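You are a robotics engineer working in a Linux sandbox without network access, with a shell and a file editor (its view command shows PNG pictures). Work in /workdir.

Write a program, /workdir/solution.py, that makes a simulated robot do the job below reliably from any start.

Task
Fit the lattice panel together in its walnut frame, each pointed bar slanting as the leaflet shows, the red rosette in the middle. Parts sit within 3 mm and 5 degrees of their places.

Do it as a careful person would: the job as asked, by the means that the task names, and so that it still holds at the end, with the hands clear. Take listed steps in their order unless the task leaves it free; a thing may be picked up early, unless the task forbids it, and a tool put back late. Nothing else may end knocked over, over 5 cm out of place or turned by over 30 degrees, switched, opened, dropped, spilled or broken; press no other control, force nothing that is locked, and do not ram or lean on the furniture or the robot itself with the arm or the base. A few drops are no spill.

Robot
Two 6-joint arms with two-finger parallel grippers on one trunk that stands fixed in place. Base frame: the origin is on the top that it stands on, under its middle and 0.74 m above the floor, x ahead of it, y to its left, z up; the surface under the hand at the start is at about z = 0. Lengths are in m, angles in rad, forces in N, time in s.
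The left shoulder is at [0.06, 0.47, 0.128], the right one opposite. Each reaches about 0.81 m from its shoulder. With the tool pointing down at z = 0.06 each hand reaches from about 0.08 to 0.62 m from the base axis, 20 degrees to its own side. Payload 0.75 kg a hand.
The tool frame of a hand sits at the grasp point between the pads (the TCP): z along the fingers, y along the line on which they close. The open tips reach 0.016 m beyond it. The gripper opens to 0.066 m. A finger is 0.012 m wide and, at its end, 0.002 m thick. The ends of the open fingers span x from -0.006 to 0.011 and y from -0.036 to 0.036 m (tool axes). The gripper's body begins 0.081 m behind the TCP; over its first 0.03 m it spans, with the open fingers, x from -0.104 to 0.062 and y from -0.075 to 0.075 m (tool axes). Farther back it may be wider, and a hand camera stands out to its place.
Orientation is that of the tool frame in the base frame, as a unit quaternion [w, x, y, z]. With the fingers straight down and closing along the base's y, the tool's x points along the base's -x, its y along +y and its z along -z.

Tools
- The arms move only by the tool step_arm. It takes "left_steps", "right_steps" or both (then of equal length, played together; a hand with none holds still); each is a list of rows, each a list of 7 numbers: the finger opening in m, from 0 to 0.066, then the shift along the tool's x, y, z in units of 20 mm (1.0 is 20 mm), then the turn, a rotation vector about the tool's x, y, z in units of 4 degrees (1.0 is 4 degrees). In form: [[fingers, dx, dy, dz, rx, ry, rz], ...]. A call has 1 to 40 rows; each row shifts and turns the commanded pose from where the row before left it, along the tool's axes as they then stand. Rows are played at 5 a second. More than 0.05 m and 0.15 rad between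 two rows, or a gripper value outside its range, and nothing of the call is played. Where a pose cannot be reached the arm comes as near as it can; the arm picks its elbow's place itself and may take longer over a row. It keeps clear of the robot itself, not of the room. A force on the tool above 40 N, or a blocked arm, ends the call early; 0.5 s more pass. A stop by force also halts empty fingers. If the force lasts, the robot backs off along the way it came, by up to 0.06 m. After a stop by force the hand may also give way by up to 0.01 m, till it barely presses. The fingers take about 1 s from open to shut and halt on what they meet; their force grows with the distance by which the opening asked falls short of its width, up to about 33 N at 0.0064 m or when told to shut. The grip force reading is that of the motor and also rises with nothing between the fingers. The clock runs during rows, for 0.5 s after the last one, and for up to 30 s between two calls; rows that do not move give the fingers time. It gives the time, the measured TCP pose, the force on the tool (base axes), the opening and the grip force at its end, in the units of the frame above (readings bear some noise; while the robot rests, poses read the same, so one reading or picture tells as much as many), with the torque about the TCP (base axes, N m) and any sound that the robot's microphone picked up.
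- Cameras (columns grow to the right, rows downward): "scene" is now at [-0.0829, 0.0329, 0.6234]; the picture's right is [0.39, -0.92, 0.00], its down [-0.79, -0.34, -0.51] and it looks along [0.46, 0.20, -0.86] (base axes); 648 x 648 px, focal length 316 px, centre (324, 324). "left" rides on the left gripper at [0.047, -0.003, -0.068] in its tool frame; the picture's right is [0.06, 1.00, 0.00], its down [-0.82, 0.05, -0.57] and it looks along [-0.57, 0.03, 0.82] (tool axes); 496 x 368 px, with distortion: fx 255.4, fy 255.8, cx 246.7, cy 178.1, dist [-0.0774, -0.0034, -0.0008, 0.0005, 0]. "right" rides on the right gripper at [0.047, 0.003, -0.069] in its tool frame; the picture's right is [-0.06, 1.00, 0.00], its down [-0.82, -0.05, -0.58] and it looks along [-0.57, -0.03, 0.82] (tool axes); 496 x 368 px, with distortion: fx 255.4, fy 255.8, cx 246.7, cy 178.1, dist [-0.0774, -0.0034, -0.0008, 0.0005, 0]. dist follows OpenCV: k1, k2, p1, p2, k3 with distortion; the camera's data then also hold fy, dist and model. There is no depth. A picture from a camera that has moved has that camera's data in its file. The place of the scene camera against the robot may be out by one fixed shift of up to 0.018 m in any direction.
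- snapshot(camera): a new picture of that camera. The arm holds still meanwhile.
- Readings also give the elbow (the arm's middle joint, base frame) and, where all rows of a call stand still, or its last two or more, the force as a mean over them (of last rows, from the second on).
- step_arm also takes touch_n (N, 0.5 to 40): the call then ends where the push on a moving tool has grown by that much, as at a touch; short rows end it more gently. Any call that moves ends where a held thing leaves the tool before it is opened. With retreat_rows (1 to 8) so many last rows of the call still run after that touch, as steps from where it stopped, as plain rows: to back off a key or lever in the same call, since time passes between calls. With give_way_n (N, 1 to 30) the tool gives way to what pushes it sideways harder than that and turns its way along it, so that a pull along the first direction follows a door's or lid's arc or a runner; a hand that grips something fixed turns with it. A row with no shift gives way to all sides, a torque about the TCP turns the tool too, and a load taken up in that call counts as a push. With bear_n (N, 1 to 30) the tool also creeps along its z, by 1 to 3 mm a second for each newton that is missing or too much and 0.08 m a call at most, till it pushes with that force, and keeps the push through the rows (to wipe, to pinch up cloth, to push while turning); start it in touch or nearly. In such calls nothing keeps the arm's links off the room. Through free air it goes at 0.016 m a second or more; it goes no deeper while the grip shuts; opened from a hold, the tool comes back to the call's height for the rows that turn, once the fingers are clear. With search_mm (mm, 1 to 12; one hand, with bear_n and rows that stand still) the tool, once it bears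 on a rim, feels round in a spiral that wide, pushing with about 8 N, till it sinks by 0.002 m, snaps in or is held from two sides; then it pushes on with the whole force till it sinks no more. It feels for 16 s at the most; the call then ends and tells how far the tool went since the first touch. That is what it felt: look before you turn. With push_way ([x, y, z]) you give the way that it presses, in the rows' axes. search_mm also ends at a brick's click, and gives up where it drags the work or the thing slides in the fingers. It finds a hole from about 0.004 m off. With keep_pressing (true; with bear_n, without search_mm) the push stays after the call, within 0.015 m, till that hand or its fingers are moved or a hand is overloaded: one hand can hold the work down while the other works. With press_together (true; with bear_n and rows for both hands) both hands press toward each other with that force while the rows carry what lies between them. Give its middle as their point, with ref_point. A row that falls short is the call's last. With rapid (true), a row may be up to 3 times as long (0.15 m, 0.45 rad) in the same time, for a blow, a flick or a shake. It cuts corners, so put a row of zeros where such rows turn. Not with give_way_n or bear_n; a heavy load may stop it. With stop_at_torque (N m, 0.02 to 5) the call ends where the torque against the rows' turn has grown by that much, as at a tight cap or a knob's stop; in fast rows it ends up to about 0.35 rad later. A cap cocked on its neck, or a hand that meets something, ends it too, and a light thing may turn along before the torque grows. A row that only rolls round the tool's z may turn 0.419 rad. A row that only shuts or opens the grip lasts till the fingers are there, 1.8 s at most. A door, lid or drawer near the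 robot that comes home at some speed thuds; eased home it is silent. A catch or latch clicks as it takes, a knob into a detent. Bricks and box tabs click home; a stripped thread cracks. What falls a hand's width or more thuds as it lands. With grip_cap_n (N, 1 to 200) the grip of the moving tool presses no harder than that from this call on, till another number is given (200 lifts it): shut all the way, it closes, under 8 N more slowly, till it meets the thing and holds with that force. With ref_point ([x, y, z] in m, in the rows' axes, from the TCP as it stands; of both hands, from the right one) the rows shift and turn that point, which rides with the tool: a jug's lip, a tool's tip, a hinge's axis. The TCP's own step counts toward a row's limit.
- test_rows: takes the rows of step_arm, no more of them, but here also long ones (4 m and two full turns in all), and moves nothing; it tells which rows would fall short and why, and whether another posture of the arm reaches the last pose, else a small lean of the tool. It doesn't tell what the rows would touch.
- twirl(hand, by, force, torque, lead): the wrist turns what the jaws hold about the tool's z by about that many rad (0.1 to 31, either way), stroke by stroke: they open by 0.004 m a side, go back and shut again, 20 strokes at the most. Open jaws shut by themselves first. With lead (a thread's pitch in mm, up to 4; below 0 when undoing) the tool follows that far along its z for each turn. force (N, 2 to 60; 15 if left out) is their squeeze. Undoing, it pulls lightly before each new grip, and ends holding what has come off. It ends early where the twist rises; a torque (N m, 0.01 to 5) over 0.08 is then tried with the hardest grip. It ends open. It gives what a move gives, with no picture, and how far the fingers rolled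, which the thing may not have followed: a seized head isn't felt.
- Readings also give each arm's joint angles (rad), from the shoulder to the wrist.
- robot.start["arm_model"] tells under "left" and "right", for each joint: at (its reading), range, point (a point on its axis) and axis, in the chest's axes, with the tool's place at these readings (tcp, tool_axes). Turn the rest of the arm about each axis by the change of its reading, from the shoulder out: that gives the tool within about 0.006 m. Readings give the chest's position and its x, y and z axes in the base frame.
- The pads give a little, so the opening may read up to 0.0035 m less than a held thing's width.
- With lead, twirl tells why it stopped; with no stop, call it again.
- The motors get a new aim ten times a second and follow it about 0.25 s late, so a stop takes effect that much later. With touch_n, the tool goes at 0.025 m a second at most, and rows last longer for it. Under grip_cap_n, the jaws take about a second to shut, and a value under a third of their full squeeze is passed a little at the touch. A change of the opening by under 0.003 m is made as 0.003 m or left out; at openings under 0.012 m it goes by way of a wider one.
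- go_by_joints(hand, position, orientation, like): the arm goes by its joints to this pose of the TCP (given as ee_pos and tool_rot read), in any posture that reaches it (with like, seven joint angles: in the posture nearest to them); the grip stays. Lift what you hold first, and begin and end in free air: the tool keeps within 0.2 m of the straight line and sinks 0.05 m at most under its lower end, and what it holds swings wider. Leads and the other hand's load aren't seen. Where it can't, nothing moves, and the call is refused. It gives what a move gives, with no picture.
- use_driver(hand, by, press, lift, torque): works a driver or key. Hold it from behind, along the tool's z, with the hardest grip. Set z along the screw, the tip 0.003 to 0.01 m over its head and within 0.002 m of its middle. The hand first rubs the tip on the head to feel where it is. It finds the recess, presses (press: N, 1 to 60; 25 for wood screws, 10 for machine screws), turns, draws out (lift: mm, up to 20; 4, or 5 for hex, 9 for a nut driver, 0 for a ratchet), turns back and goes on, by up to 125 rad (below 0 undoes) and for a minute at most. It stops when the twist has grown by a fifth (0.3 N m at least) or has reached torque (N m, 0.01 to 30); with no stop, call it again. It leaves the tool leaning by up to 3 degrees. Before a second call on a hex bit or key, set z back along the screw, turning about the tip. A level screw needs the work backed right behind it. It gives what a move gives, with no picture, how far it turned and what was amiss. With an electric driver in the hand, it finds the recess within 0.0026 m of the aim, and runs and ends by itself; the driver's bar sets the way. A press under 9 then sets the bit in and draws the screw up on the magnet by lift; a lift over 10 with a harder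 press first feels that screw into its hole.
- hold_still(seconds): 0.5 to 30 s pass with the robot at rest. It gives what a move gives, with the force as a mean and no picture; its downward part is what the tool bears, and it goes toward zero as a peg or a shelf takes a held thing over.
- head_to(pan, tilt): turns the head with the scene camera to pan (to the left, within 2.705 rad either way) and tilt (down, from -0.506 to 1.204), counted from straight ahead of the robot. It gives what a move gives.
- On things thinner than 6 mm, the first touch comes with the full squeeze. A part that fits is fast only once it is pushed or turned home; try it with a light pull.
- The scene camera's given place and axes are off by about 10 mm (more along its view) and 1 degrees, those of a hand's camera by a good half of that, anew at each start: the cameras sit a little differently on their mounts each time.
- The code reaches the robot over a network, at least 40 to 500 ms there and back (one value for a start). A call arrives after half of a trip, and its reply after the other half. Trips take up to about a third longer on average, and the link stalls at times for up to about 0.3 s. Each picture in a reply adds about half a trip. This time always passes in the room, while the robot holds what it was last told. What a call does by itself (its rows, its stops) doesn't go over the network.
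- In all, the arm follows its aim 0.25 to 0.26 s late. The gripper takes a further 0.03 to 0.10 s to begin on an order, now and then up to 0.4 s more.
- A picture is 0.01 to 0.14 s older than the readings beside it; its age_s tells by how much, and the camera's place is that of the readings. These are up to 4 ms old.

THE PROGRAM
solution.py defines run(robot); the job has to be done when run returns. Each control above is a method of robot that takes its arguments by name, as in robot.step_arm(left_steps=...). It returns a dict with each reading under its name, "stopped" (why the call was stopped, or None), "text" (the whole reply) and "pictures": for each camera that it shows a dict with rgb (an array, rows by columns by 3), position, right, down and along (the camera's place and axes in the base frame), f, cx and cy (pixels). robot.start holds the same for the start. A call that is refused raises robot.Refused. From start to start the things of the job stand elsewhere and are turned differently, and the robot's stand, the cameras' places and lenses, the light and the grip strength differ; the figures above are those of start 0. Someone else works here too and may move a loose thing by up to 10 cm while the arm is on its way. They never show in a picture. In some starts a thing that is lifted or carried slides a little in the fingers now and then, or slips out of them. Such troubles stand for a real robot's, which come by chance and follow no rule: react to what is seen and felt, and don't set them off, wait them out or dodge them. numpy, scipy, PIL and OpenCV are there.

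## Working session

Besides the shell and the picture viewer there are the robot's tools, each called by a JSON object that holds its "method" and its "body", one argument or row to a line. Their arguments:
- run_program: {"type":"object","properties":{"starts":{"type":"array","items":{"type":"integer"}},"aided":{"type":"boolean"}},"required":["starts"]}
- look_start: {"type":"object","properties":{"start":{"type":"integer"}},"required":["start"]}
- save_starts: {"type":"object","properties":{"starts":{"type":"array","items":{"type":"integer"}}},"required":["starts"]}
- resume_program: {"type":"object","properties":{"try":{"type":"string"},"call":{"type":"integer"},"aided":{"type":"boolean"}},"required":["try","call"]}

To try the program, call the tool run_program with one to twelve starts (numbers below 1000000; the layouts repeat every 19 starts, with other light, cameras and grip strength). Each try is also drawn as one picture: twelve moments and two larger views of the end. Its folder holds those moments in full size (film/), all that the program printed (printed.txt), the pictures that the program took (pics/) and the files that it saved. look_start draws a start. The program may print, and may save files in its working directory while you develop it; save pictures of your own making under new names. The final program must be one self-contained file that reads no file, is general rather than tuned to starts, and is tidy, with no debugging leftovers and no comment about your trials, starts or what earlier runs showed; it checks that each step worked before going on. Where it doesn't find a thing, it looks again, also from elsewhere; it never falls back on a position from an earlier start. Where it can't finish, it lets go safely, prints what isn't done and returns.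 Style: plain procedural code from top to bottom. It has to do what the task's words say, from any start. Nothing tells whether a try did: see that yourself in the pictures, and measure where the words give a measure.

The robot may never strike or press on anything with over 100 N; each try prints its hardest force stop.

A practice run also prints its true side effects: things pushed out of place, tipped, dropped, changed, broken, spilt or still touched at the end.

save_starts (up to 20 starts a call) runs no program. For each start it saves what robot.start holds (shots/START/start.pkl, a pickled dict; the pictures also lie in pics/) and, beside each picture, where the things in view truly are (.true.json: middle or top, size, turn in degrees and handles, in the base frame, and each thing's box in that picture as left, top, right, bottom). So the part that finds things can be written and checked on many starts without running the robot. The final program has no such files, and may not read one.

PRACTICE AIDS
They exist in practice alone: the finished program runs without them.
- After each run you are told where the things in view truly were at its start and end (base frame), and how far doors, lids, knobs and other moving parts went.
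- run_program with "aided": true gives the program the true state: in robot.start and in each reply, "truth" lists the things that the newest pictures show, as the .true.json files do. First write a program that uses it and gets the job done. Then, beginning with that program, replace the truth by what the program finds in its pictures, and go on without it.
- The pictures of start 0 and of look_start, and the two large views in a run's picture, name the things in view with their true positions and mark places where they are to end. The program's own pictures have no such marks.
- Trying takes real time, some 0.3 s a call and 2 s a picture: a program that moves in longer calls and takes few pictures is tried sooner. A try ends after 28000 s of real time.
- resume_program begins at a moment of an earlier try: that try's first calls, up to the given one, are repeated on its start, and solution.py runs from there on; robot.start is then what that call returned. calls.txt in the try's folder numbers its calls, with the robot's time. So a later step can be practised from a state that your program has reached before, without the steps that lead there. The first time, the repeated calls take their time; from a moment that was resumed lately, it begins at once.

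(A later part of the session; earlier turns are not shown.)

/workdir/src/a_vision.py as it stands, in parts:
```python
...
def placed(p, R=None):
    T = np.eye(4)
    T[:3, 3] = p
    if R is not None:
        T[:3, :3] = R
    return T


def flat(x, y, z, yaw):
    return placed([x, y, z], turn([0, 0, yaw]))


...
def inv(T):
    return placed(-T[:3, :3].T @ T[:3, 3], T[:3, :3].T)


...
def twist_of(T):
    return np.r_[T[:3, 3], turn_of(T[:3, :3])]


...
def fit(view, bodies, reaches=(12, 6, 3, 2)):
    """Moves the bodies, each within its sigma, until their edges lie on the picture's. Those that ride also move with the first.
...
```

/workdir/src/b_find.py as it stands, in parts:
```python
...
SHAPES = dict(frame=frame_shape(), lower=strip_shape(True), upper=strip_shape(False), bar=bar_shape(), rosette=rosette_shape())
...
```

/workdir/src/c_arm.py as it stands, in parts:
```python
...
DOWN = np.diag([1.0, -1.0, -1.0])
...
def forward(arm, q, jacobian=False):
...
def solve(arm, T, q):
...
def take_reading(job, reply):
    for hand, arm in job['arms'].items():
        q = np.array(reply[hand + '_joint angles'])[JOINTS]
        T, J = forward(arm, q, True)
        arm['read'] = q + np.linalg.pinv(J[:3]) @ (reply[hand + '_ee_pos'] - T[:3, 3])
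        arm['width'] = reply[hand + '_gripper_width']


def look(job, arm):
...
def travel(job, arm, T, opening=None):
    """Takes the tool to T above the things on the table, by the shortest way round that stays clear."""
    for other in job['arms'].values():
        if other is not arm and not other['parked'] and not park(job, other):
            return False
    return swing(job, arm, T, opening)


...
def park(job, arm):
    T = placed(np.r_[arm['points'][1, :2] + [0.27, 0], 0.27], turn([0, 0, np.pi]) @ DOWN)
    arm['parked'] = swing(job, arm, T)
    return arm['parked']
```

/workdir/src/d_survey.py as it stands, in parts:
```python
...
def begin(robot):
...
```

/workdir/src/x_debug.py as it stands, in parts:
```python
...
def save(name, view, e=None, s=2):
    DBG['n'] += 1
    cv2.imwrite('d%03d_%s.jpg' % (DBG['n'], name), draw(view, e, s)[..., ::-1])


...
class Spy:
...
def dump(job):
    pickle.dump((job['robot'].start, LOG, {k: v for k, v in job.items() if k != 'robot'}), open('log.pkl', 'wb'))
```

```bash
cd /workdir; cat src/d_survey.py src/x_debug.py e3.py; ls runs/006_start0 runs/006_start3 runs/006_start16
```

```text
# ---------------------------------------------------------------- looking round and calibrating

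ARM_SIGMA = np.r_[0.012, 0.012, 0.012, 0.03, 0.03, 0.06, 0.004, 0.004, 0.004, 0.01, 0.01, 0.01]


def scene_views(job):
    views = []
    for arm in job['arms'].values():
        if not arm['parked']:
            park(job, arm)
    for pan in (0.45, 0.0, -0.45):
        job['robot'].head_to(pan=pan, tilt=1.0)
        views.append(make_view(job['robot'].snapshot(camera='scene')['pictures']['scene']))
    return views


def level(T, z=0.0):
    return flat(T[0, 3], T[1, 3], z, yaw_of(T))


def frame_in(view, near, half, cell, least=0.4):
    """The frame as a view of uncertain pose shows it, fitted with full freedom; None if it isn't found."""
    for _, T in find_things(view, 'frame', near, half, cell, least)[:1]:
        body = dict(shape=SHAPES['frame'], T=T, sigma=np.r_[0.02, 0.02, 0.012, 0.04, 0.04, 0.06])
        span = view['f'] * 0.012 / np.linalg.norm(view['T'][:3, 3] - T[:3, 3])
        if fit(view, [body], [max(2, round(span * k)) for k in (1.5, 1, 0.5, 0.25, 0, 0)]) and body['support'] > 0.45 and body['met'] > 40:
            return body
    return None


def adjust(job):
    """Finds the joints' offsets, the cameras' seats and the frame's place that best explain all sightings of the frame."""
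    arms = list(job['arms'].values())
    sigma = np.r_[ARM_SIGMA, ARM_SIGMA, 0.03, 0.03, 0.1]
    guess = job['frame']

    def misfit(z):
        x = z * sigma
        frame = guess @ flat(x[24], x[25], 0, x[26])
        out = [z]
        for k, arm in enumerate(arms):
            for read, seen, whiten in arm['sightings']:
                out.append(whiten @ twist_of(inv(true_camera(arm, read, x[12 * k:12 * k + 12]) @ seen) @ frame))
        return np.concatenate(out)

    result = least_squares(misfit, np.r_[arms[0]['errors'], arms[1]['errors'], 0, 0, 0] / sigma, loss='soft_l1', f_scale=3, max_nfev=15)
    x = result.x * sigma
    job['frame'] = guess @ flat(x[24], x[25], 0, x[26])
    for k, arm in enumerate(arms):
        arm['errors'] = x[12 * k:12 * k + 12]
    return result


def calibrate(job, arm):
    """Looks at the frame from several sides to learn where the hand and its camera truly are."""
    for bearing, back, height, aside in ((0, 0.13, 0.16, 0), (-0.8, 0.09, 0.09, -0.3), (-1.6, 0.11, 0.15, 0), (0, 0.07, 0.08, 0.3),
                                         (0.8, 0.11, 0.15, 0.3), (1.6, 0.09, 0.09, 0), (0, 0.18, 0.1, -0.3)):
        centre, shoulder = job['frame'][:2, 3], arm['points'][1, :2]
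        way = np.arctan2(*(shoulder - centre)[::-1]) + bearing
        spot = centre + back * np.array([np.cos(way), np.sin(way)])
        for radius in np.arange(min(0.55, np.linalg.norm(spot - shoulder)), 0.22, -0.03):
            spot = shoulder + (spot - shoulder) * radius / np.linalg.norm(spot - shoulder)
            T = flat(*spot, height, np.arctan2(*(spot - centre)[::-1]) + aside) @ placed([0, 0, 0], DOWN)
            if posture(arm, T) is not None and clearance(job, arm, T) > 0.04:
                break
        else:
            continue
        if not travel(job, arm, T, OPEN):
            continue
        view = look(job, arm)
        body = frame_in(view, centre, 0.06, 0.003, 0.25)
        if body is not None:
            turned = flat(0, 0, 0, np.round((yaw_of(job['frame']) - yaw_of(body['T'])) / (np.pi / 2)) * np.pi / 2)
            cov = np.kron(np.eye(2), turned[:3, :3].T) @ body['cov'] @ np.kron(np.eye(2), turned[:3, :3])
            whiten = np.linalg.inv(np.linalg.cholesky(4 * cov + np.diag(np.r_[[3e-4] * 3, [1.5e-3] * 3] ** 2)))
            arm['sightings'].append((arm['read'], inv(view['T']) @ body['T'] @ turned, whiten))
            job['adjusted'] = adjust(job)
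    return len(arm['sightings']) >= 3


def list_parts(job, views):
    """What the scene views show of loose parts on the table."""
    parts = []
    for kind, count in (('strip', 4), ('bar', 8), ('rosette', 1)):
        found = sorted((f for view in views for f in find_things(view, kind, *TABLE, 0.003, 0.52)), key=lambda f: -f[0])
        for _, T in found:
            same = any(p['kind'] == kind and (np.abs(apply(inv(p['T']), T[:3, 3])[:2]) < [OUTLINES[kind][1], 0.016]).all() for p in parts)
            if not same and easel_distance(job['easels'], T[:3, 3]) > 0:
                parts.append(dict(kind=kind, T=T))
    return parts


def align_scene(job, views):
    """Corrects the scene views' poses by the frame, whose place the hands have measured."""
    for view in views:
        body = frame_in(view, job['frame'][:2, 3], 0.06, 0.003)
        if body is not None:
            turned = flat(0, 0, 0, np.round((yaw_of(job['frame']) - yaw_of(body['T'])) / (np.pi / 2)) * np.pi / 2)
            view['T'] = job['frame'] @ inv(body['T'] @ turned) @ view['T']
    job['easels'] = find_easels(views)


def begin(robot):
    job = dict(robot=robot, arms={hand: dict(make_arm(robot.start, hand), sightings=[]) for hand in ('left', 'right')})
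    job['easels'] = find_easels([make_view(robot.start['pictures']['scene'])])
    views = scene_views(job)
    job['easels'] = find_easels(views)
    job['frame'] = max((f for view in views for f in find_things(view, 'frame', *TABLE, 0.004)), key=lambda f: f[0])[1]
    job['slants'] = [read_slants(view, job['easels']) for view in views]
    for arm in job['arms'].values():
        calibrate(job, arm)
    align_scene(job, views)
    job['parts'] = list_parts(job, views)
    return job


import os, pickle, time
np.set_printoptions(precision=1, suppress=True, linewidth=190)
START = int(os.getcwd().split('start')[-1]) if 'start' in os.getcwd() else 0
LOG = []
DBG = dict(truth=None, time=0, n=0, reply=None)


def draw(view, e=None, s=1):
    im = cv2.resize(view['rgb'].astype(np.uint8), None, fx=s, fy=s, interpolation=cv2.INTER_CUBIC)
    if e is not None:
        for uv, f, g, h in zip(e['uv'], e['found'], e['good'], e['hidden']):
            cv2.circle(im, tuple(int(round(v)) for v in (uv + 0.5) * s - 0.5), s // 2, (0, 255, 0) if g else (0, 0, 255) if h else (255, 0, 0) if f else (255, 0, 255), -1)
    return im


def save(name, view, e=None, s=2):
    DBG['n'] += 1
    cv2.imwrite('d%03d_%s.jpg' % (DBG['n'], name), draw(view, e, s)[..., ::-1])


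def mm(d):
    return np.r_[np.asarray(d[:3]) * 1e3, np.degrees(d[3:])]


def truth(name):
    return [t for t in DBG['truth'] or [] if name in t['name']]


class Spy:
    def __init__(self, robot):
        self.robot, self.start, self.Refused = robot, robot.start, robot.Refused
        DBG['truth'] = robot.start.get('truth')

    def __getattr__(self, name):
        def call(**kw):
            r = getattr(self.robot, name)(**kw)
            if r.get('truth'):
                DBG['truth'] = r['truth']
            if 'time' in r:
                DBG['time'] = r['time']
            if name == 'step_arm':
                DBG['reply'] = r
                extra = [l for l in r['text'].split('\n') if not l.startswith(('time', 'left_', 'right_', 'chest', 'head', 'left joints', 'right joints', 'truth'))]
                if r['stopped'] or extra:
                    print('  t=%.0f' % DBG['time'], 'STOP' if r['stopped'] else 'note', r['stopped'], [x[:200] for x in extra[:3]])
            LOG.append((name, kw, r))
            return r
        return call


def dump(job):
    pickle.dump((job['robot'].start, LOG, {k: v for k, v in job.items() if k != 'robot'}), open('log.pkl', 'wb'))


def grasp_pose(kind, along=0.0, pitch=0.0):
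    tip = [along, 0, -0.004 + 0.005 * abs(np.sin(pitch))]
    return placed(tip, turn([0, pitch, 0]) @ DOWN) @ placed([-0.0035, 0, -0.016])


def locate(job, arm, kind, T, half):
    view = look(job, arm)
    found = find_things(view, 'strip' if kind in ('lower', 'upper') else kind, T[:2, 3], half, 0.0015, 0.4)
    if not found:
        save('notfound', view)
        return None
    P = min(found, key=lambda f: np.linalg.norm(f[1][:2, 3] - T[:2, 3]))[1]
    if P[:3, 0] @ T[:3, 0] < 0:
        P = P @ flat(0, 0, 0, np.pi)
    body = dict(shape=SHAPES[kind], T=P, sigma=np.array([0.004, 0.004, 0.0003, 0, 0, 0.06]))
    e = fit(view, [body], (8, 4, 2, 2))
    print('locate', kind, [round(float(f[0]), 2) for f in found], mm(twist_of(inv(T) @ body['T'])), 'support %.2f met %.0f' % (body['support'], body['met']))
    save('locate', view, e)
    return body['T']


def pick(job, arm, kind, P, along):
    G = grasp_pose(kind, along)
    options = [Q for Q in (P, P @ flat(0, 0, 0, np.pi)) if posture(arm, Q @ G) is not None]
    P = max(options, key=lambda Q: min(clearance(job, arm, Q @ G), 0.04) - 0.001 * abs(posture(arm, Q @ G)[5]))
    travel(job, arm, raised(P @ G, 0.065), OPEN)
    P = locate(job, arm, kind, P, 0.03)
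    glide(job, arm, [raised(P @ G, 0.022)], 0.03)
    print('hover err', mm(gap(tool(arm), raised(P @ G, 0.022))))
    settle(job, arm, raised(P @ G, 0.022))
    print('hover err', mm(gap(tool(arm), raised(P @ G, 0.022))))
    P = locate(job, arm, kind, P, 0.01)
    glide(job, arm, [P @ G], pace=0.008)
    print('down err', mm(gap(tool(arm), P @ G)))
    settle(job, arm, P @ G, tries=2)
    print('down err', mm(gap(tool(arm), P @ G)))
    grip(job, arm, 0.0)
    print('width', arm['width'], DBG['reply'][arm['hand'] + '_grasp_force'], mm(gap(tool(arm), P @ G)))
    held = inv(tool(arm)) @ P
    glide(job, arm, [raised(tool(arm), 0.05)])
    view = look(job, arm)
    body = dict(shape=SHAPES[kind], T=tool(arm) @ held, sigma=np.array([0.002, 0.002, 0.001, 0.01, 0.02, 0.03]))
    e = fit(view, [body], (10, 5, 2, 2))
    save('held', view, e)
    now = inv(tool(arm)) @ body['T']
    print('held', mm(twist_of(inv(held) @ now)), 'in tool', mm(twist_of(now @ placed([0, 0, 0], DOWN))), 'support %.2f met %.0f' % (body['support'], body['met']), 'sd', mm(np.sqrt(np.diag(body['cov']))) * 10, arm['width'])
    return now


def show(job, arm, held):
    other = job['arms']['right']
    travel(job, arm, placed([0.25, 0.06, 0.13], turn([0, 0, np.pi]) @ DOWN))
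    c = (tool(arm) @ held)[:3, 3]
    for yaw, dist in ((0, 0.12), (-0.9, 0.12), (-1.45, 0.14)):
        swing(job, arm, placed([0.25, 0.06, 0.13], turn([0, 0, np.pi + yaw]) @ DOWN))
        # right camera looks along +y, level
        cam = placed(c + [0, -dist, 0.0], np.array([[1, 0, 0], [0, 0, -1], [0, 1, 0]], float).T @ turn([0, 0, np.pi]))
        T = cam @ inv(other['mount'])
        q = posture(other, placed(T[:3, 3] + [0, -0.03, 0], turn([0, 0, -np.pi / 2]) @ turn([0, 0.9, 0]) @ DOWN))
        print('show q', q)
        if q is not None:
            follow(job, other, spread_out(other, [joints(other), q]), OPEN)
            save('side', look(job, other))
    park(job, other)


def put(job, arm, P, held):
    travel(job, arm, raised(P @ inv(held), 0.03))
    settle(job, arm, raised(P @ inv(held), 0.01))
    glide(job, arm, [P @ inv(held)], pace=0.004, touching=True)


def run(robot):
    job = begin(Spy(robot))
    try:
        r = job['adjusted']
        sd = np.sqrt(np.diag(np.linalg.inv(r.jac.T @ r.jac)))
        for k, arm in enumerate(job['arms'].values()):
            print(arm['hand'], len(arm['sightings']), 'dq', np.degrees(arm['errors'][:6]), 'mount', mm(arm['errors'][6:]), 'sd', sd[12 * k:12 * k + 12] * ARM_SIGMA * 1e3)
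        print('res', r.fun[27:].reshape(-1, 6))
        print('t', DBG['time'], 'frame', job['frame'][:2, 3] * 1e3, np.degrees(yaw_of(job['frame'])), [t for t in robot.start['truth'] if 'frame' in t['name']], job['slants'])
        C = np.array([t['centre'] for t in robot.start['truth']])
        print([(p['kind'], round(np.linalg.norm(C[:, :2] - p['T'][:2, 3], axis=1).min() * 1e3)) for p in job['parts']])
        arm = job['arms']['left']
        for kind in ('bar', 'strip'):
            ok = [p for p in job['parts'] if p['kind'] == kind and 0.25 < wrist_reach(arm, p['T'] @ grasp_pose(kind)) < 0.56 and np.hypot(*p['T'][:2, 3]) > 0.16 and p['T'][0, 3] < 0.42]
            if not ok:
                continue
            P = min(ok, key=lambda p: wrist_reach(arm, p['T'] @ grasp_pose(kind)))['T']
            t = min(robot.start['truth'], key=lambda t: np.linalg.norm(np.array(t['centre'][:2]) - P[:2, 3]))
            name = 'bar' if kind == 'bar' else 'lower' if t['tilt'] == 0 else 'upper'
            held = pick(job, arm, name, P, 0.0 if kind == 'bar' else 0.055)
            P = raised(tool(arm), -0.05) @ held
            P = level(P, 0.009)
            show(job, arm, held)
            put(job, arm, P, held)
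            T = tool(arm)
            for dz in (0, 1, 2, 3, 4, 6, 8, 10):
                glide(job, arm, [raised(P @ inv(held), -dz * 1e-3)], touching=True)
                print('press', dz, mm(gap(T, tool(arm))), DBG['reply']['left_wrist_force'], DBG['reply']['left_ft_torque'])
            save('pressed', look(job, arm))
            glide(job, arm, [P @ inv(held)], touching=True)
            grip(job, arm, 0.025)
            glide(job, arm, [raised(tool(arm), 0.05)])
        # push the frame from inside with shut fingers
        F = job['frame']
        at = lambda y, z: F @ flat(-0.03, y, z, np.pi) @ placed([0, 0, 0], DOWN)
        travel(job, arm, at(0.075, 0.06), 0.0)
        settle(job, arm, at(0.075, 0.03))
        for y in np.arange(0.084, 0.112, 0.003):
            glide(job, arm, [at(y, 0.03)], touching=y > 0.088)
            view = look(job, arm)
            body = dict(shape=SHAPES['frame'], T=job['frame'], sigma=np.r_[0.005, 0.005, 0.001, 0.003, 0.003, 0.03])
            e = fit(view, [body], (15, 8, 4, 2))
            job['frame'] = level(body['T'])
            print('push', round(y * 1e3), mm(twist_of(inv(at(0, 0.03)) @ tool(arm))), 'frame', mm(twist_of(inv(F) @ body['T'])), '%.2f' % body['support'], DBG['reply']['left_wrist_force'])
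        save('pushed', view, e)
        glide(job, arm, [at(0.08, 0.03), at(0.08, 0.08)])
        print(robot.test_rows(left_steps=[[0.0, 0, 0, -1, 0, 0, 0], [0.0, 40, 0, 0, 0, 0, 0]]))
        park(job, arm)
    finally:
        dump(job)
runs/006_start0:
calls.txt
d001_locate.jpg
d002_locate.jpg
d003_held.jpg
d004_side.jpg
d005_side.jpg
d006_side.jpg
d007_pressed.jpg
d008_locate.jpg
d009_locate.jpg
d010_held.jpg
d011_side.jpg
d012_side.jpg
d013_side.jpg
d014_pressed.jpg
d015_pushed.jpg
film
film.png
log.pkl
pics
printed.txt
solution.py

runs/006_start16:
calls.txt
d001_locate.jpg
d002_locate.jpg
d003_held.jpg
d004_side.jpg
d005_side.jpg
d006_side.jpg
d007_pressed.jpg
d008_locate.jpg
d009_locate.jpg
d010_held.jpg
d011_side.jpg
d012_side.jpg
d013_side.jpg
d014_pressed.jpg
d015_pushed.jpg
film
film.png
log.pkl
pics
printed.txt
solution.py

runs/006_start3:
calls.txt
d001_locate.jpg
d002_locate.jpg
d003_held.jpg
d004_side.jpg
d005_side.jpg
d006_side.jpg
d007_pressed.jpg
d008_pushed.jpg
film
film.png
log.pkl
pics
printed.txt
solution.py
```

```bash
cd /workdir; cat mont.py; python3 mont.py v/side.png 3 0.6 runs/006_start3/d00[2-7]*.jpg runs/006_start0/d00[9]*.jpg runs/006_start0/d01[0-4]*.jpg
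```

```text
import sys
from PIL import Image, ImageDraw
out=sys.argv[1]; cols=int(sys.argv[2]); s=float(sys.argv[3]); fs=sys.argv[4:]
ims=[Image.open(f).convert('RGB') for f in fs]
w=int(max(i.width for i in ims)*s);h=int(max(i.height for i in ims)*s)
W=Image.new('RGB',(w*cols,h*((len(ims)+cols-1)//cols)))
for k,(im,f) in enumerate(zip(ims,fs)):
    im=im.resize((int(im.width*s),int(im.height*s)),Image.LANCZOS)
    ImageDraw.Draw(im).text((3,3),f.split('/')[-1],fill=(255,255,0))
    W.paste(im,((k%cols)*w,(k//cols)*h))
W.save(out)
```

View /workdir/v/side.png

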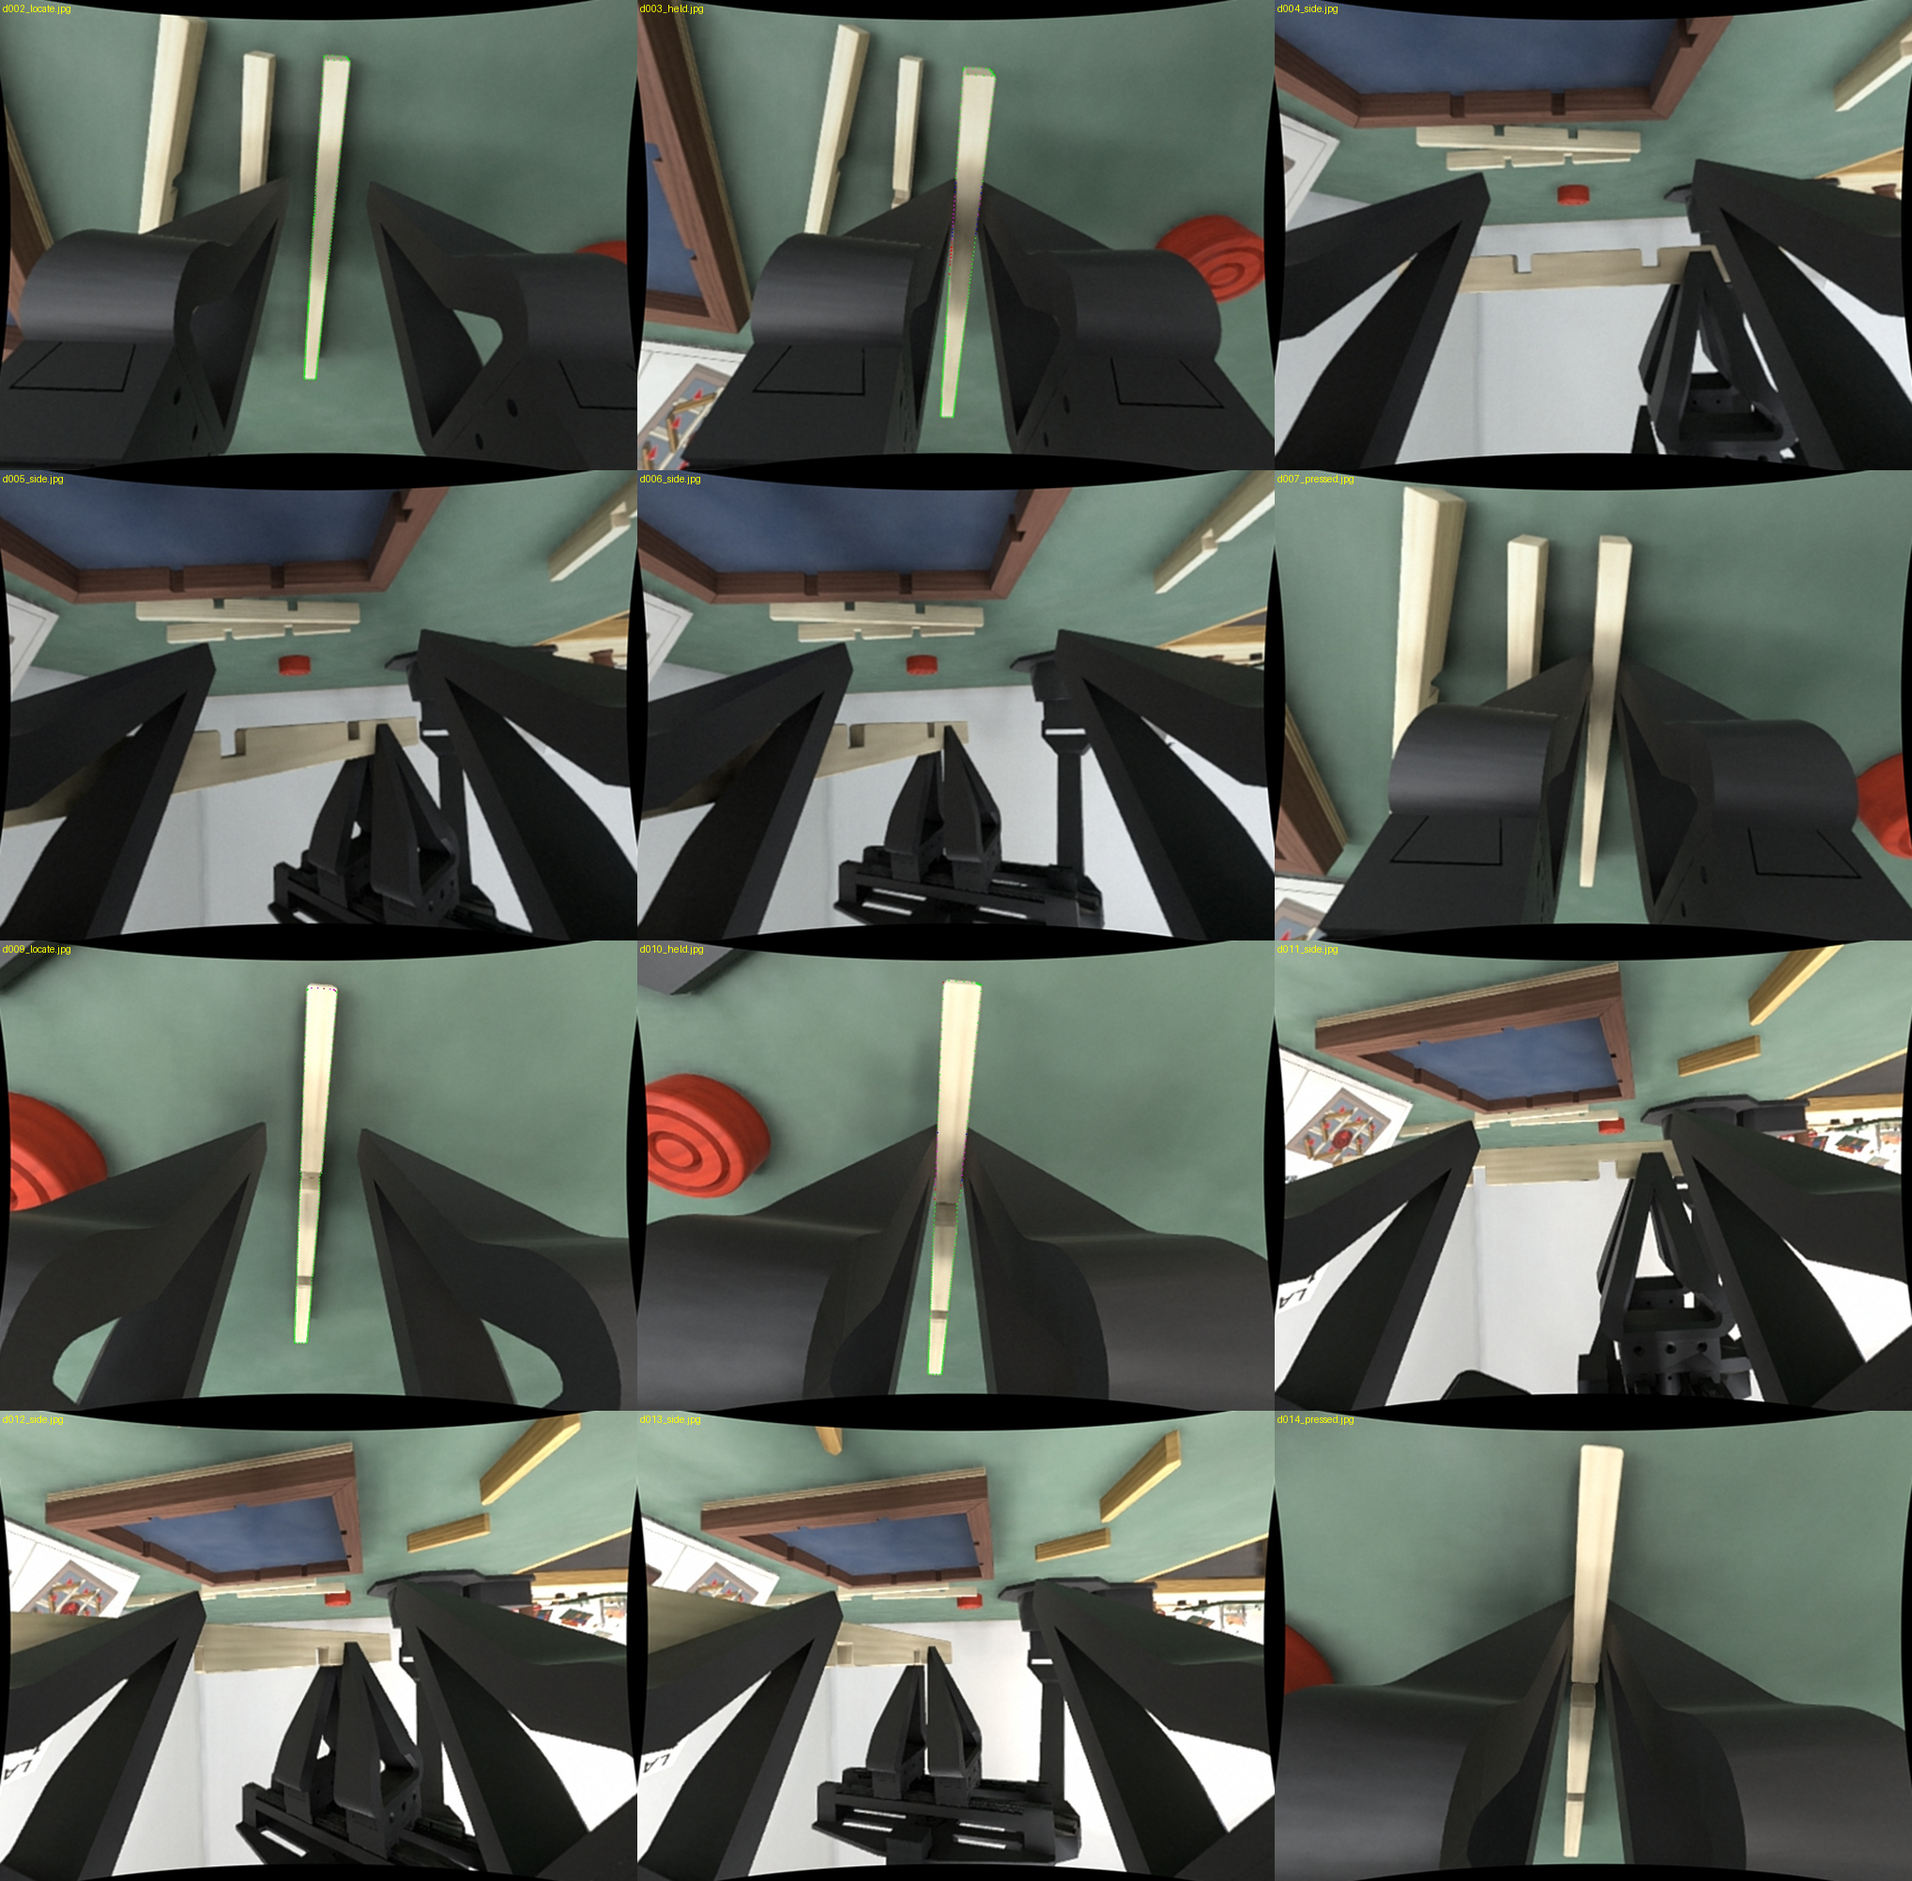

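```bash
cd /workdir; python3 - <<'E'
from PIL import Image
import glob
ims=[]
for f,b in (('runs/006_start0/d004_side.jpg',(400,220,900,520)),('runs/006_start0/d005_side.jpg',(400,220,900,520)),('runs/006_start0/d006_side.jpg',(400,220,900,520)),('runs/006_start3/d004_side.jpg',(320,340,820,640)),('runs/006_start3/d005_side.jpg',(320,340,820,640)),('runs/006_start0/d011_side.jpg',(320,260,820,560))):
    ims.append(Image.open(f).crop(b).resize((900,540),Image.LANCZOS).rotate(180))
W=Image.new('RGB',(1800,1620))
for k,i in enumerate(ims): W.paste(i,((k%2)*900,(k//2)*540))
W.save('v/side2.png')
E
```

```text
(no output)
```

View /workdir/v/side2.png

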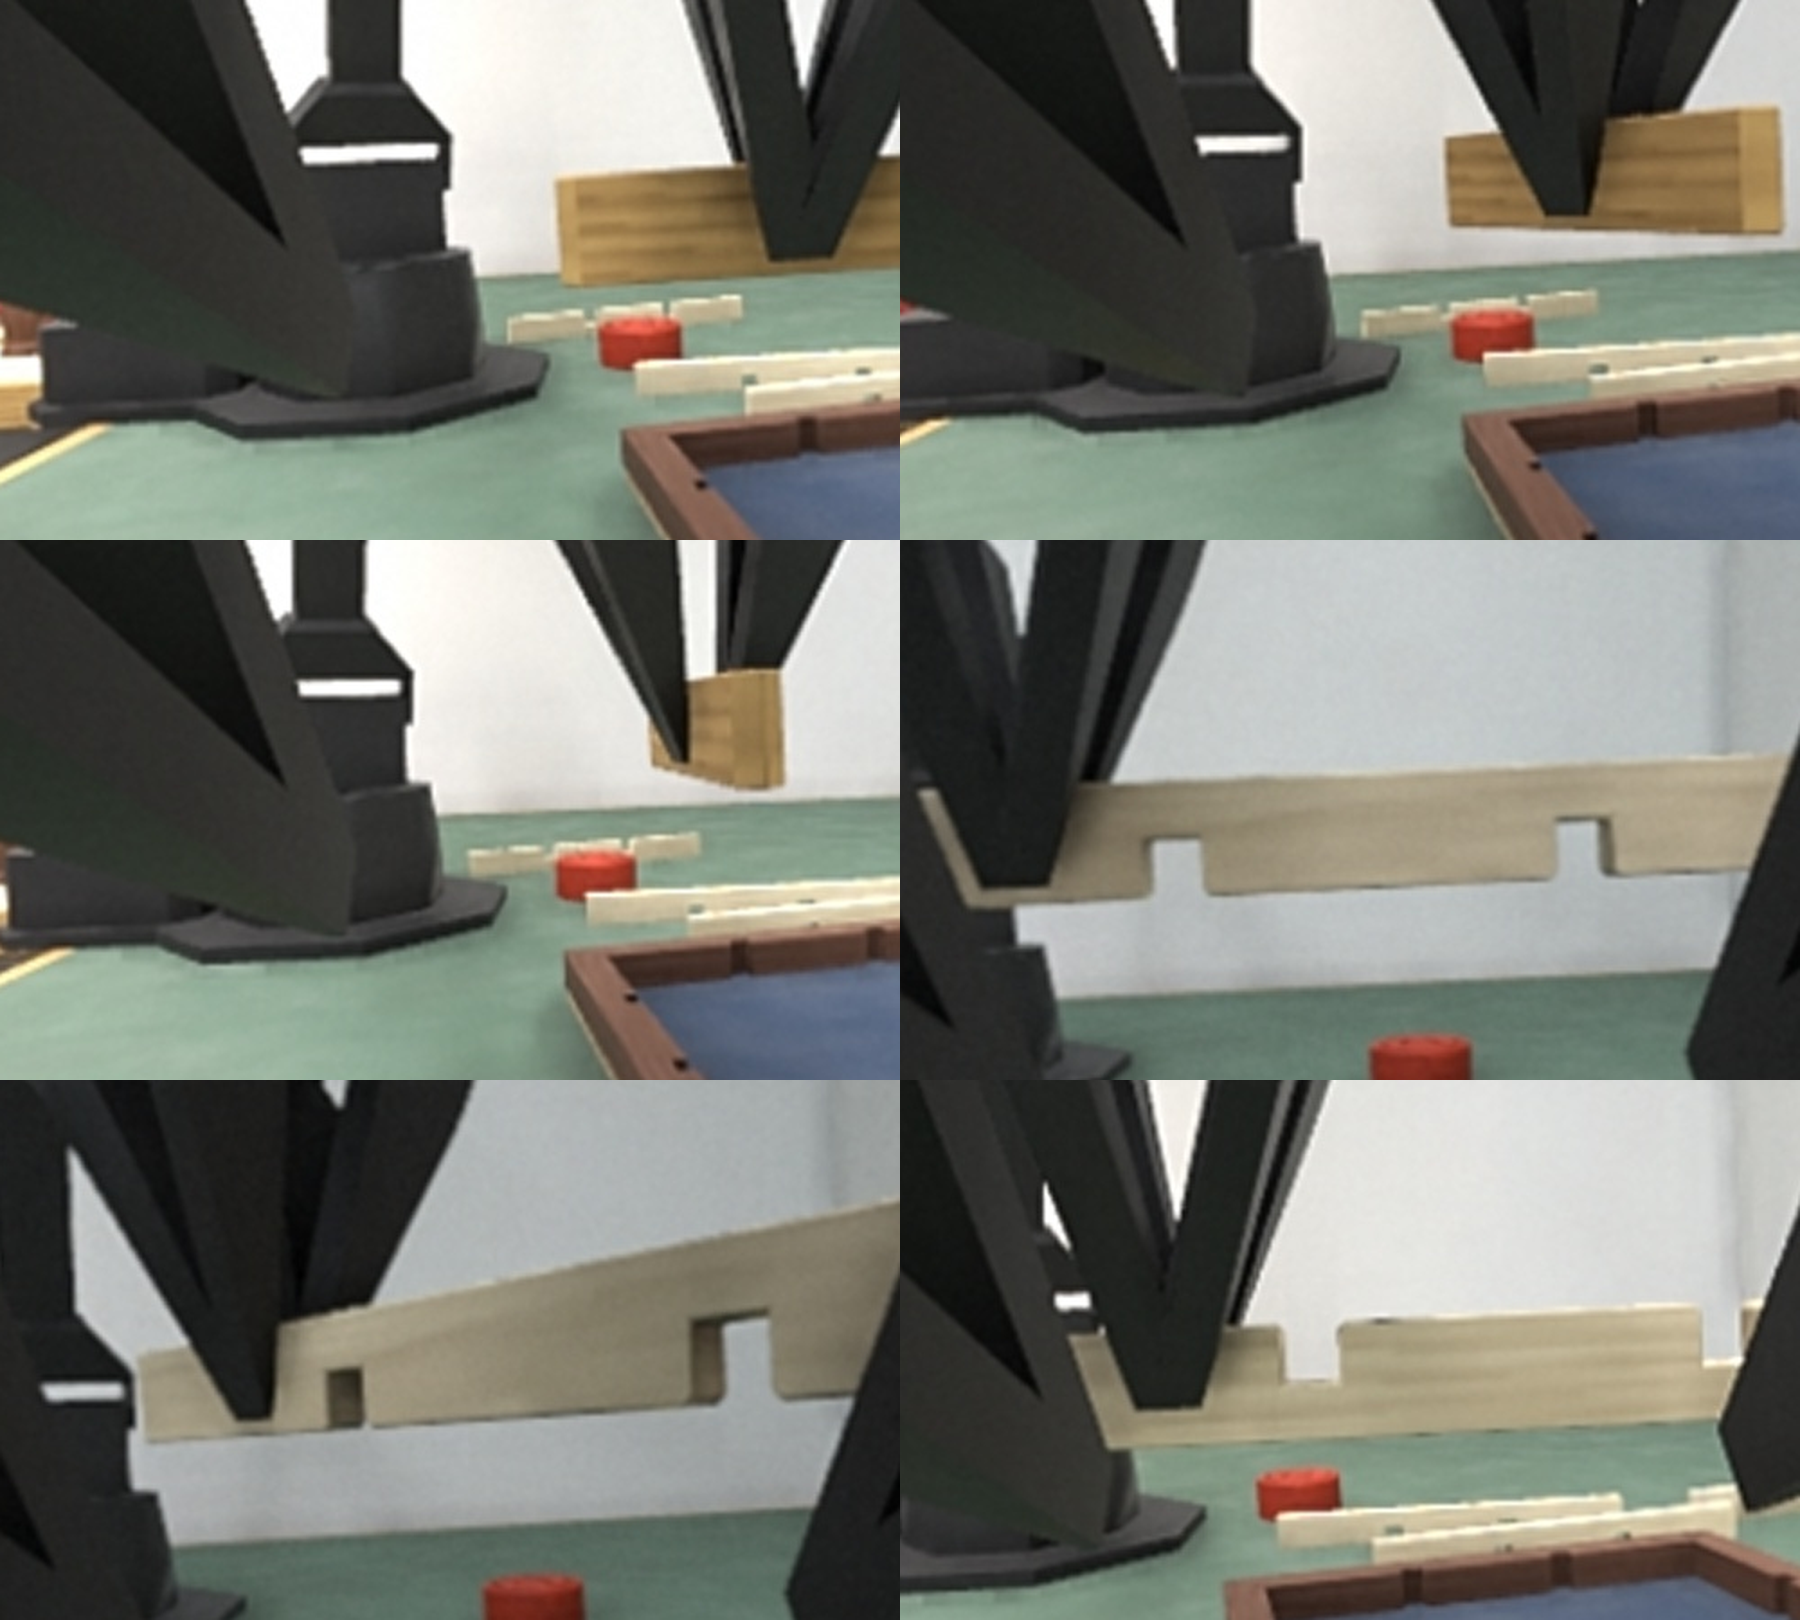

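```bash
cd /workdir; cat > e4.py <<'E'


def raw(job, arm, q, rows=1):
    aim = forward(arm, q)
    step = twist_of(inv(arm['aim']) @ aim)
    row = [float(v) for v in (arm['opening'], *step[:3] / 0.02, *step[3:] / np.radians(4))]
    arm['aim'] = aim
    r = job['robot'].step_arm(**{arm['hand'] + '_steps': [row] + [[arm['opening'], 0, 0, 0, 0, 0, 0]] * (rows - 1)})
    take_reading(job, r)
    return r


def run(robot):
    job = begin(Spy(robot))
    out = []
    try:
        arm = job['arms']['left']
        F = job['frame']
        T = flat(F[0, 3] - 0.02, F[1, 3] + 0.03, 0.07, 2.2) @ placed([0, 0, 0], DOWN)
        travel(job, arm, T, 0.008)
        q0 = solve(arm, arm['aim'], arm['read'])
        u = np.zeros(6)
        unit = np.array([1, 1.6, -1.3, 1, -1, 1]) * 1e-3
        seq = [1] * 12 + [-1] * 24 + [1] * 18 + [0] * 2 + [-3] * 6 + [3] * 6 + [-12, 12, -12, 12, 0]
        for k, s in enumerate(seq):
            u = u + s * unit
            r = raw(job, arm, q0 + u)
            read0 = arm['read'].copy()
            seen = None
            if k % 2 == 0 or abs(s) > 1:
                view = look(job, arm)
                body = dict(shape=SHAPES['frame'], T=job['frame'], sigma=np.r_[0.005, 0.005, 0.003, 0.01, 0.01, 0.03])
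                e = fit(view, [body], (8, 4, 2, 2))
                seen = (body['T'], body['support'], view['T'])
            out.append((u.copy(), read0 - q0, arm['read'] - q0, np.array(r['left_joint angles']), seen, r['time']))
        save('last', view, e)
        pickle.dump((q0, out, {k: v for k, v in job.items() if k != 'robot'}), open('stairs.pkl', 'wb'))
        park(job, arm)
    finally:
        pass
E
cat src/a_vision.py src/b_find.py src/c_arm.py src/d_survey.py src/x_debug.py e4.py > solution.py
```

```text
(no output)
```

{"method": "run_program", "body": {
  "starts": [3,16],
  "aided": true
}}

```text
start 3: the program ran to its end; ended at 169 s after 157 calls; force stops 1, the hardest at 42 N; side effects: none; picture: runs/007_start3/film.png
truly, at the start (base frame, m): walnut lattice frame middle [0.347, -0.002, 0.011], turned -94.0 degrees; notched maple strip middle [0.359, 0.209, 0.009], turned 0.0 degrees; notched maple strip middle [0.355, 0.245, 0.009], turned 7.0 degrees; notched maple strip middle [0.138, 0.027, 0.009], turned -79.0 degrees; notched maple strip middle [0.35, 0.163, 0.009], turned -13.0 degrees; pointed oak bar middle [0.26, -0.198, 0.009], turned -47.0 degrees; pointed oak bar middle [0.052, -0.233, 0.009], turned -47.0 degrees; pointed oak bar middle [0.461, -0.362, 0.009], turned -174.0 degrees; pointed oak bar middle [0.354, -0.303, 0.009], turned -127.0 degrees; pointed oak bar middle [0.257, -0.294, 0.009], turned -119.0 degrees; pointed oak bar middle [0.349, -0.205, 0.009], turned 64.0 degrees; pointed oak bar middle [0.444, -0.247, 0.009], turned 123.0 degrees; pointed oak bar middle [0.21, -0.413, 0.009], turned 30.0 degrees; red rosette middle [0.341, 0.403, 0.013], turned -39.0 degrees; red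 caul middle [0.305, -0.465, 0.015], turned -90.0 degrees; checkered strip middle [0.305, -0.522, 0.009], turned -90.0 degrees
truly, at the end (base frame, m): walnut lattice frame middle [0.282, -0.018, 0.011], turned -96.0 degrees; notched maple strip middle [0.359, 0.209, 0.009], turned 0.0 degrees; notched maple strip middle [0.355, 0.245, 0.009], turned 7.0 degrees; notched maple strip middle [0.138, 0.027, 0.009], turned -79.0 degrees; notched maple strip middle [0.35, 0.163, 0.009], turned -13.0 degrees; pointed oak bar middle [0.26, -0.198, 0.009], turned -47.0 degrees; pointed oak bar middle [0.052, -0.233, 0.009], turned -47.0 degrees; pointed oak bar middle [0.461, -0.362, 0.009], turned -174.0 degrees; pointed oak bar middle [0.354, -0.303, 0.009], turned -127.0 degrees; pointed oak bar middle [0.257, -0.294, 0.009], turned -119.0 degrees; pointed oak bar middle [0.349, -0.205, 0.009], turned 64.0 degrees; pointed oak bar middle [0.444, -0.247, 0.009], turned 123.0 degrees; pointed oak bar middle [0.21, -0.413, 0.009], turned 30.0 degrees; red rosette middle [0.341, 0.403, 0.013], turned -39.0 degrees; red caul middle [0.305, -0.465, 0.015], turned -90.0 degrees; checkered strip middle [0.305, -0.522, 0.009], turned -90.0 degrees
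the hardest at 42 N']
  t=114 note None ['stops so far: 1, the hardest at 42 N']
  t=115 note None ['stops so far: 1, the hardest at 42 N']
  t=116 note None ['stops so far: 1, the hardest at 42 N']
  t=117 note None ['stops so far: 1, the hardest at 42 N']
  t=118 note None ['stops so far: 1, the hardest at 42 N']
  t=120 note None ['stops so far: 1, the hardest at 42 N']
  t=121 note None ['stops so far: 1, the hardest at 42 N']
  t=122 note None ['stops so far: 1, the hardest at 42 N']
  t=123 note None ['stops so far: 1, the hardest at 42 N']
  t=124 note None ['stops so far: 1, the hardest at 42 N']
  t=125 note None ['stops so far: 1, the hardest at 42 N']
  t=127 note None ['stops so far: 1, the hardest at 42 N']
  t=128 note None ['stops so far: 1, the hardest at 42 N']
  t=129 note None ['stops so far: 1, the hardest at 42 N']
  t=130 note None ['stops so far: 1, the hardest at 42 N']
  t=131 note None ['stops so far: 1, the hardest at 42 N']
  t=132 note None ['stops so far: 1, the hardest at 42 N']
  t=134 note None ['stops so far: 1, the hardest at 42 N']
  t=135 note None ['stops so far: 1, the hardest at 42 N']
  t=136 note None ['stops so far: 1, the hardest at 42 N']
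  t=137 note None ['stops so far: 1, the hardest at 42 N']
  t=138 note None ['stops so far: 1, the hardest at 42 N']
  t=139 note None ['stops so far: 1, the hardest at 42 N']
  t=141 note None ['stops so far: 1, the hardest at 42 N']
  t=142 note None ['stops so far: 1, the hardest at 42 N']
  t=143 note None ['stops so far: 1, the hardest at 42 N']
  t=144 note None ['stops so far: 1, the hardest at 42 N']
  t=146 note None ['stops so far: 1, the hardest at 42 N']
  t=147 note None ['stops so far: 1, the hardest at 42 N']
  t=149 note None ['stops so far: 1, the hardest at 42 N']
  t=150 note None ['stops so far: 1, the hardest at 42 N']
  t=151 note None ['stops so far: 1, the hardest at 42 N']
  t=153 note None ['stops so far: 1, the hardest at 42 N']
  t=154 note None ['stops so far: 1, the hardest at 42 N']
  t=156 note None ['stops so far: 1, the hardest at 42 N']
  t=157 note None ['stops so far: 1, the hardest at 42 N']
  t=159 note None ['stops so far: 1, the hardest at 42 N']
  t=160 note None ['stops so far: 1, the hardest at 42 N']
  t=161 note None ['stops so far: 1, the hardest at 42 N']
  t=163 note None ['stops so far: 1, the hardest at 42 N']
  t=164 note None ['stops so far: 1, the hardest at 42 N']
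  t=169 note None ['stops so far: 1, the hardest at 42 N']

start 16: the program ran to its end; ended at 157 s after 159 calls; force stops 0; side effects: none; picture: runs/007_start16/film.png
truly, at the start (base frame, m): walnut lattice frame middle [0.365, 0.039, 0.011], turned 170.0 degrees; notched maple strip middle [0.302, 0.202, 0.009], turned 8.0 degrees; notched maple strip middle [0.458, 0.288, 0.009], turned 16.0 degrees; notched maple strip middle [0.368, 0.399, 0.009], turned -3.0 degrees; notched maple strip middle [0.337, 0.344, 0.009], turned -3.0 degrees; pointed oak bar middle [0.139, -0.258, 0.009], turned 43.0 degrees; pointed oak bar middle [0.424, -0.317, 0.009], turned -121.0 degrees; pointed oak bar middle [0.186, 0.028, 0.009], turned -108.0 degrees; pointed oak bar middle [0.297, -0.214, 0.009], turned 6.0 degrees; pointed oak bar middle [0.247, -0.165, 0.009], turned 177.0 degrees; pointed oak bar middle [0.359, -0.156, 0.009], turned -140.0 degrees; pointed oak bar middle [0.127, -0.024, 0.009], turned 55.0 degrees; pointed oak bar middle [0.317, -0.281, 0.009], turned 34.0 degrees; red rosette middle [0.167, 0.333, 0.013], turned 64.0 degrees; leaflet middle [0.607, 0.026, 0.133], turned -90.0 degrees; red caul middle [0.305, -0.415, 0.015], turned -90.0 degrees
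truly, at the end (base frame, m): walnut lattice frame middle [0.365, 0.039, 0.011], turned 170.0 degrees; notched maple strip middle [0.302, 0.202, 0.009], turned 8.0 degrees; notched maple strip middle [0.458, 0.288, 0.009], turned 16.0 degrees; notched maple strip middle [0.368, 0.399, 0.009], turned -3.0 degrees; notched maple strip middle [0.337, 0.344, 0.009], turned -3.0 degrees; pointed oak bar middle [0.139, -0.258, 0.009], turned 43.0 degrees; pointed oak bar middle [0.424, -0.317, 0.009], turned -121.0 degrees; pointed oak bar middle [0.186, 0.028, 0.009], turned -108.0 degrees; pointed oak bar middle [0.297, -0.214, 0.009], turned 6.0 degrees; pointed oak bar middle [0.247, -0.165, 0.009], turned 177.0 degrees; pointed oak bar middle [0.359, -0.156, 0.009], turned -140.0 degrees; pointed oak bar middle [0.127, -0.024, 0.009], turned 55.0 degrees; pointed oak bar middle [0.317, -0.281, 0.009], turned 34.0 degrees; red rosette middle [0.167, 0.333, 0.013], turned 64.0 degrees; checkered strip middle [0.305, -0.472, 0.009], turned -90.0 degrees; red caul middle [0.305, -0.415, 0.015], turned -90.0 degrees
```

```bash
cd /workdir; head -5 runs/007_start3/printed.txt; head -50 runs/007_start3/calls.txt | cut -c1-200; sed -i "s/'right joints', 'truth'))/'right joints', 'truth', 'stops so far'))/" src/x_debug.py
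```

```text
  t=47 note None ["right hand out of reach, approached as far as the arm can: row 4 (row 4: the arm would meet the robot's body; short by 0.007 m and 0.035 rad)"]
  t=75 STOP stopped in row 16 (left hand): the force on the tool passed its limit at 42 N (the readings are from after the stop); the commanded pose is now the measured one ['stops so far: 1, the hardest at 42 N', 'stopped in row 16 (left hand): the force on the tool passed its limit at 42 N (the readings are from after the stop); the commanded pose is now the measured one']
  t=76 note None ['stops so far: 1, the hardest at 42 N']
  t=78 note None ['stops so far: 1, the hardest at 42 N']
  t=78 note None ['stops so far: 1, the hardest at 42 N']
1 1.5 s step_arm
2 2.7 s step_arm
3 4.2 s head_to
4 4.4 s snapshot
5 6.2 s head_to
6 6.4 s snapshot
7 8.2 s head_to
8 8.4 s snapshot
9 13.4 s step_arm
10 13.7 s snapshot
11 16.8 s step_arm
12 17.0 s snapshot
13 19.2 s step_arm
14 19.5 s snapshot
15 24.3 s step_arm
16 24.6 s snapshot
17 27.2 s step_arm
18 27.4 s snapshot
19 29.6 s step_arm
20 29.8 s snapshot
21 34.2 s step_arm
22 34.5 s snapshot
23 37.9 s step_arm
24 41.4 s step_arm
25 41.7 s snapshot
26 44.8 s step_arm
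27 45.0 s snapshot
28 47.1 s step_arm
29 51.1 s step_arm
30 51.3 s snapshot
31 54.0 s step_arm
32 54.2 s snapshot
33 56.5 s step_arm
34 56.8 s snapshot
35 61.5 s step_arm
36 61.7 s snapshot
37 70.9 s step_arm
38 75.2 s step_arm
39 76.1 s step_arm
40 76.3 s snapshot
41 77.5 s step_arm
42 78.4 s step_arm
43 78.7 s snapshot
44 79.8 s step_arm
45 80.8 s step_arm
46 81.0 s snapshot
47 82.2 s step_arm
48 83.1 s step_arm
49 83.3 s snapshot
50 84.5 s step_arm
```

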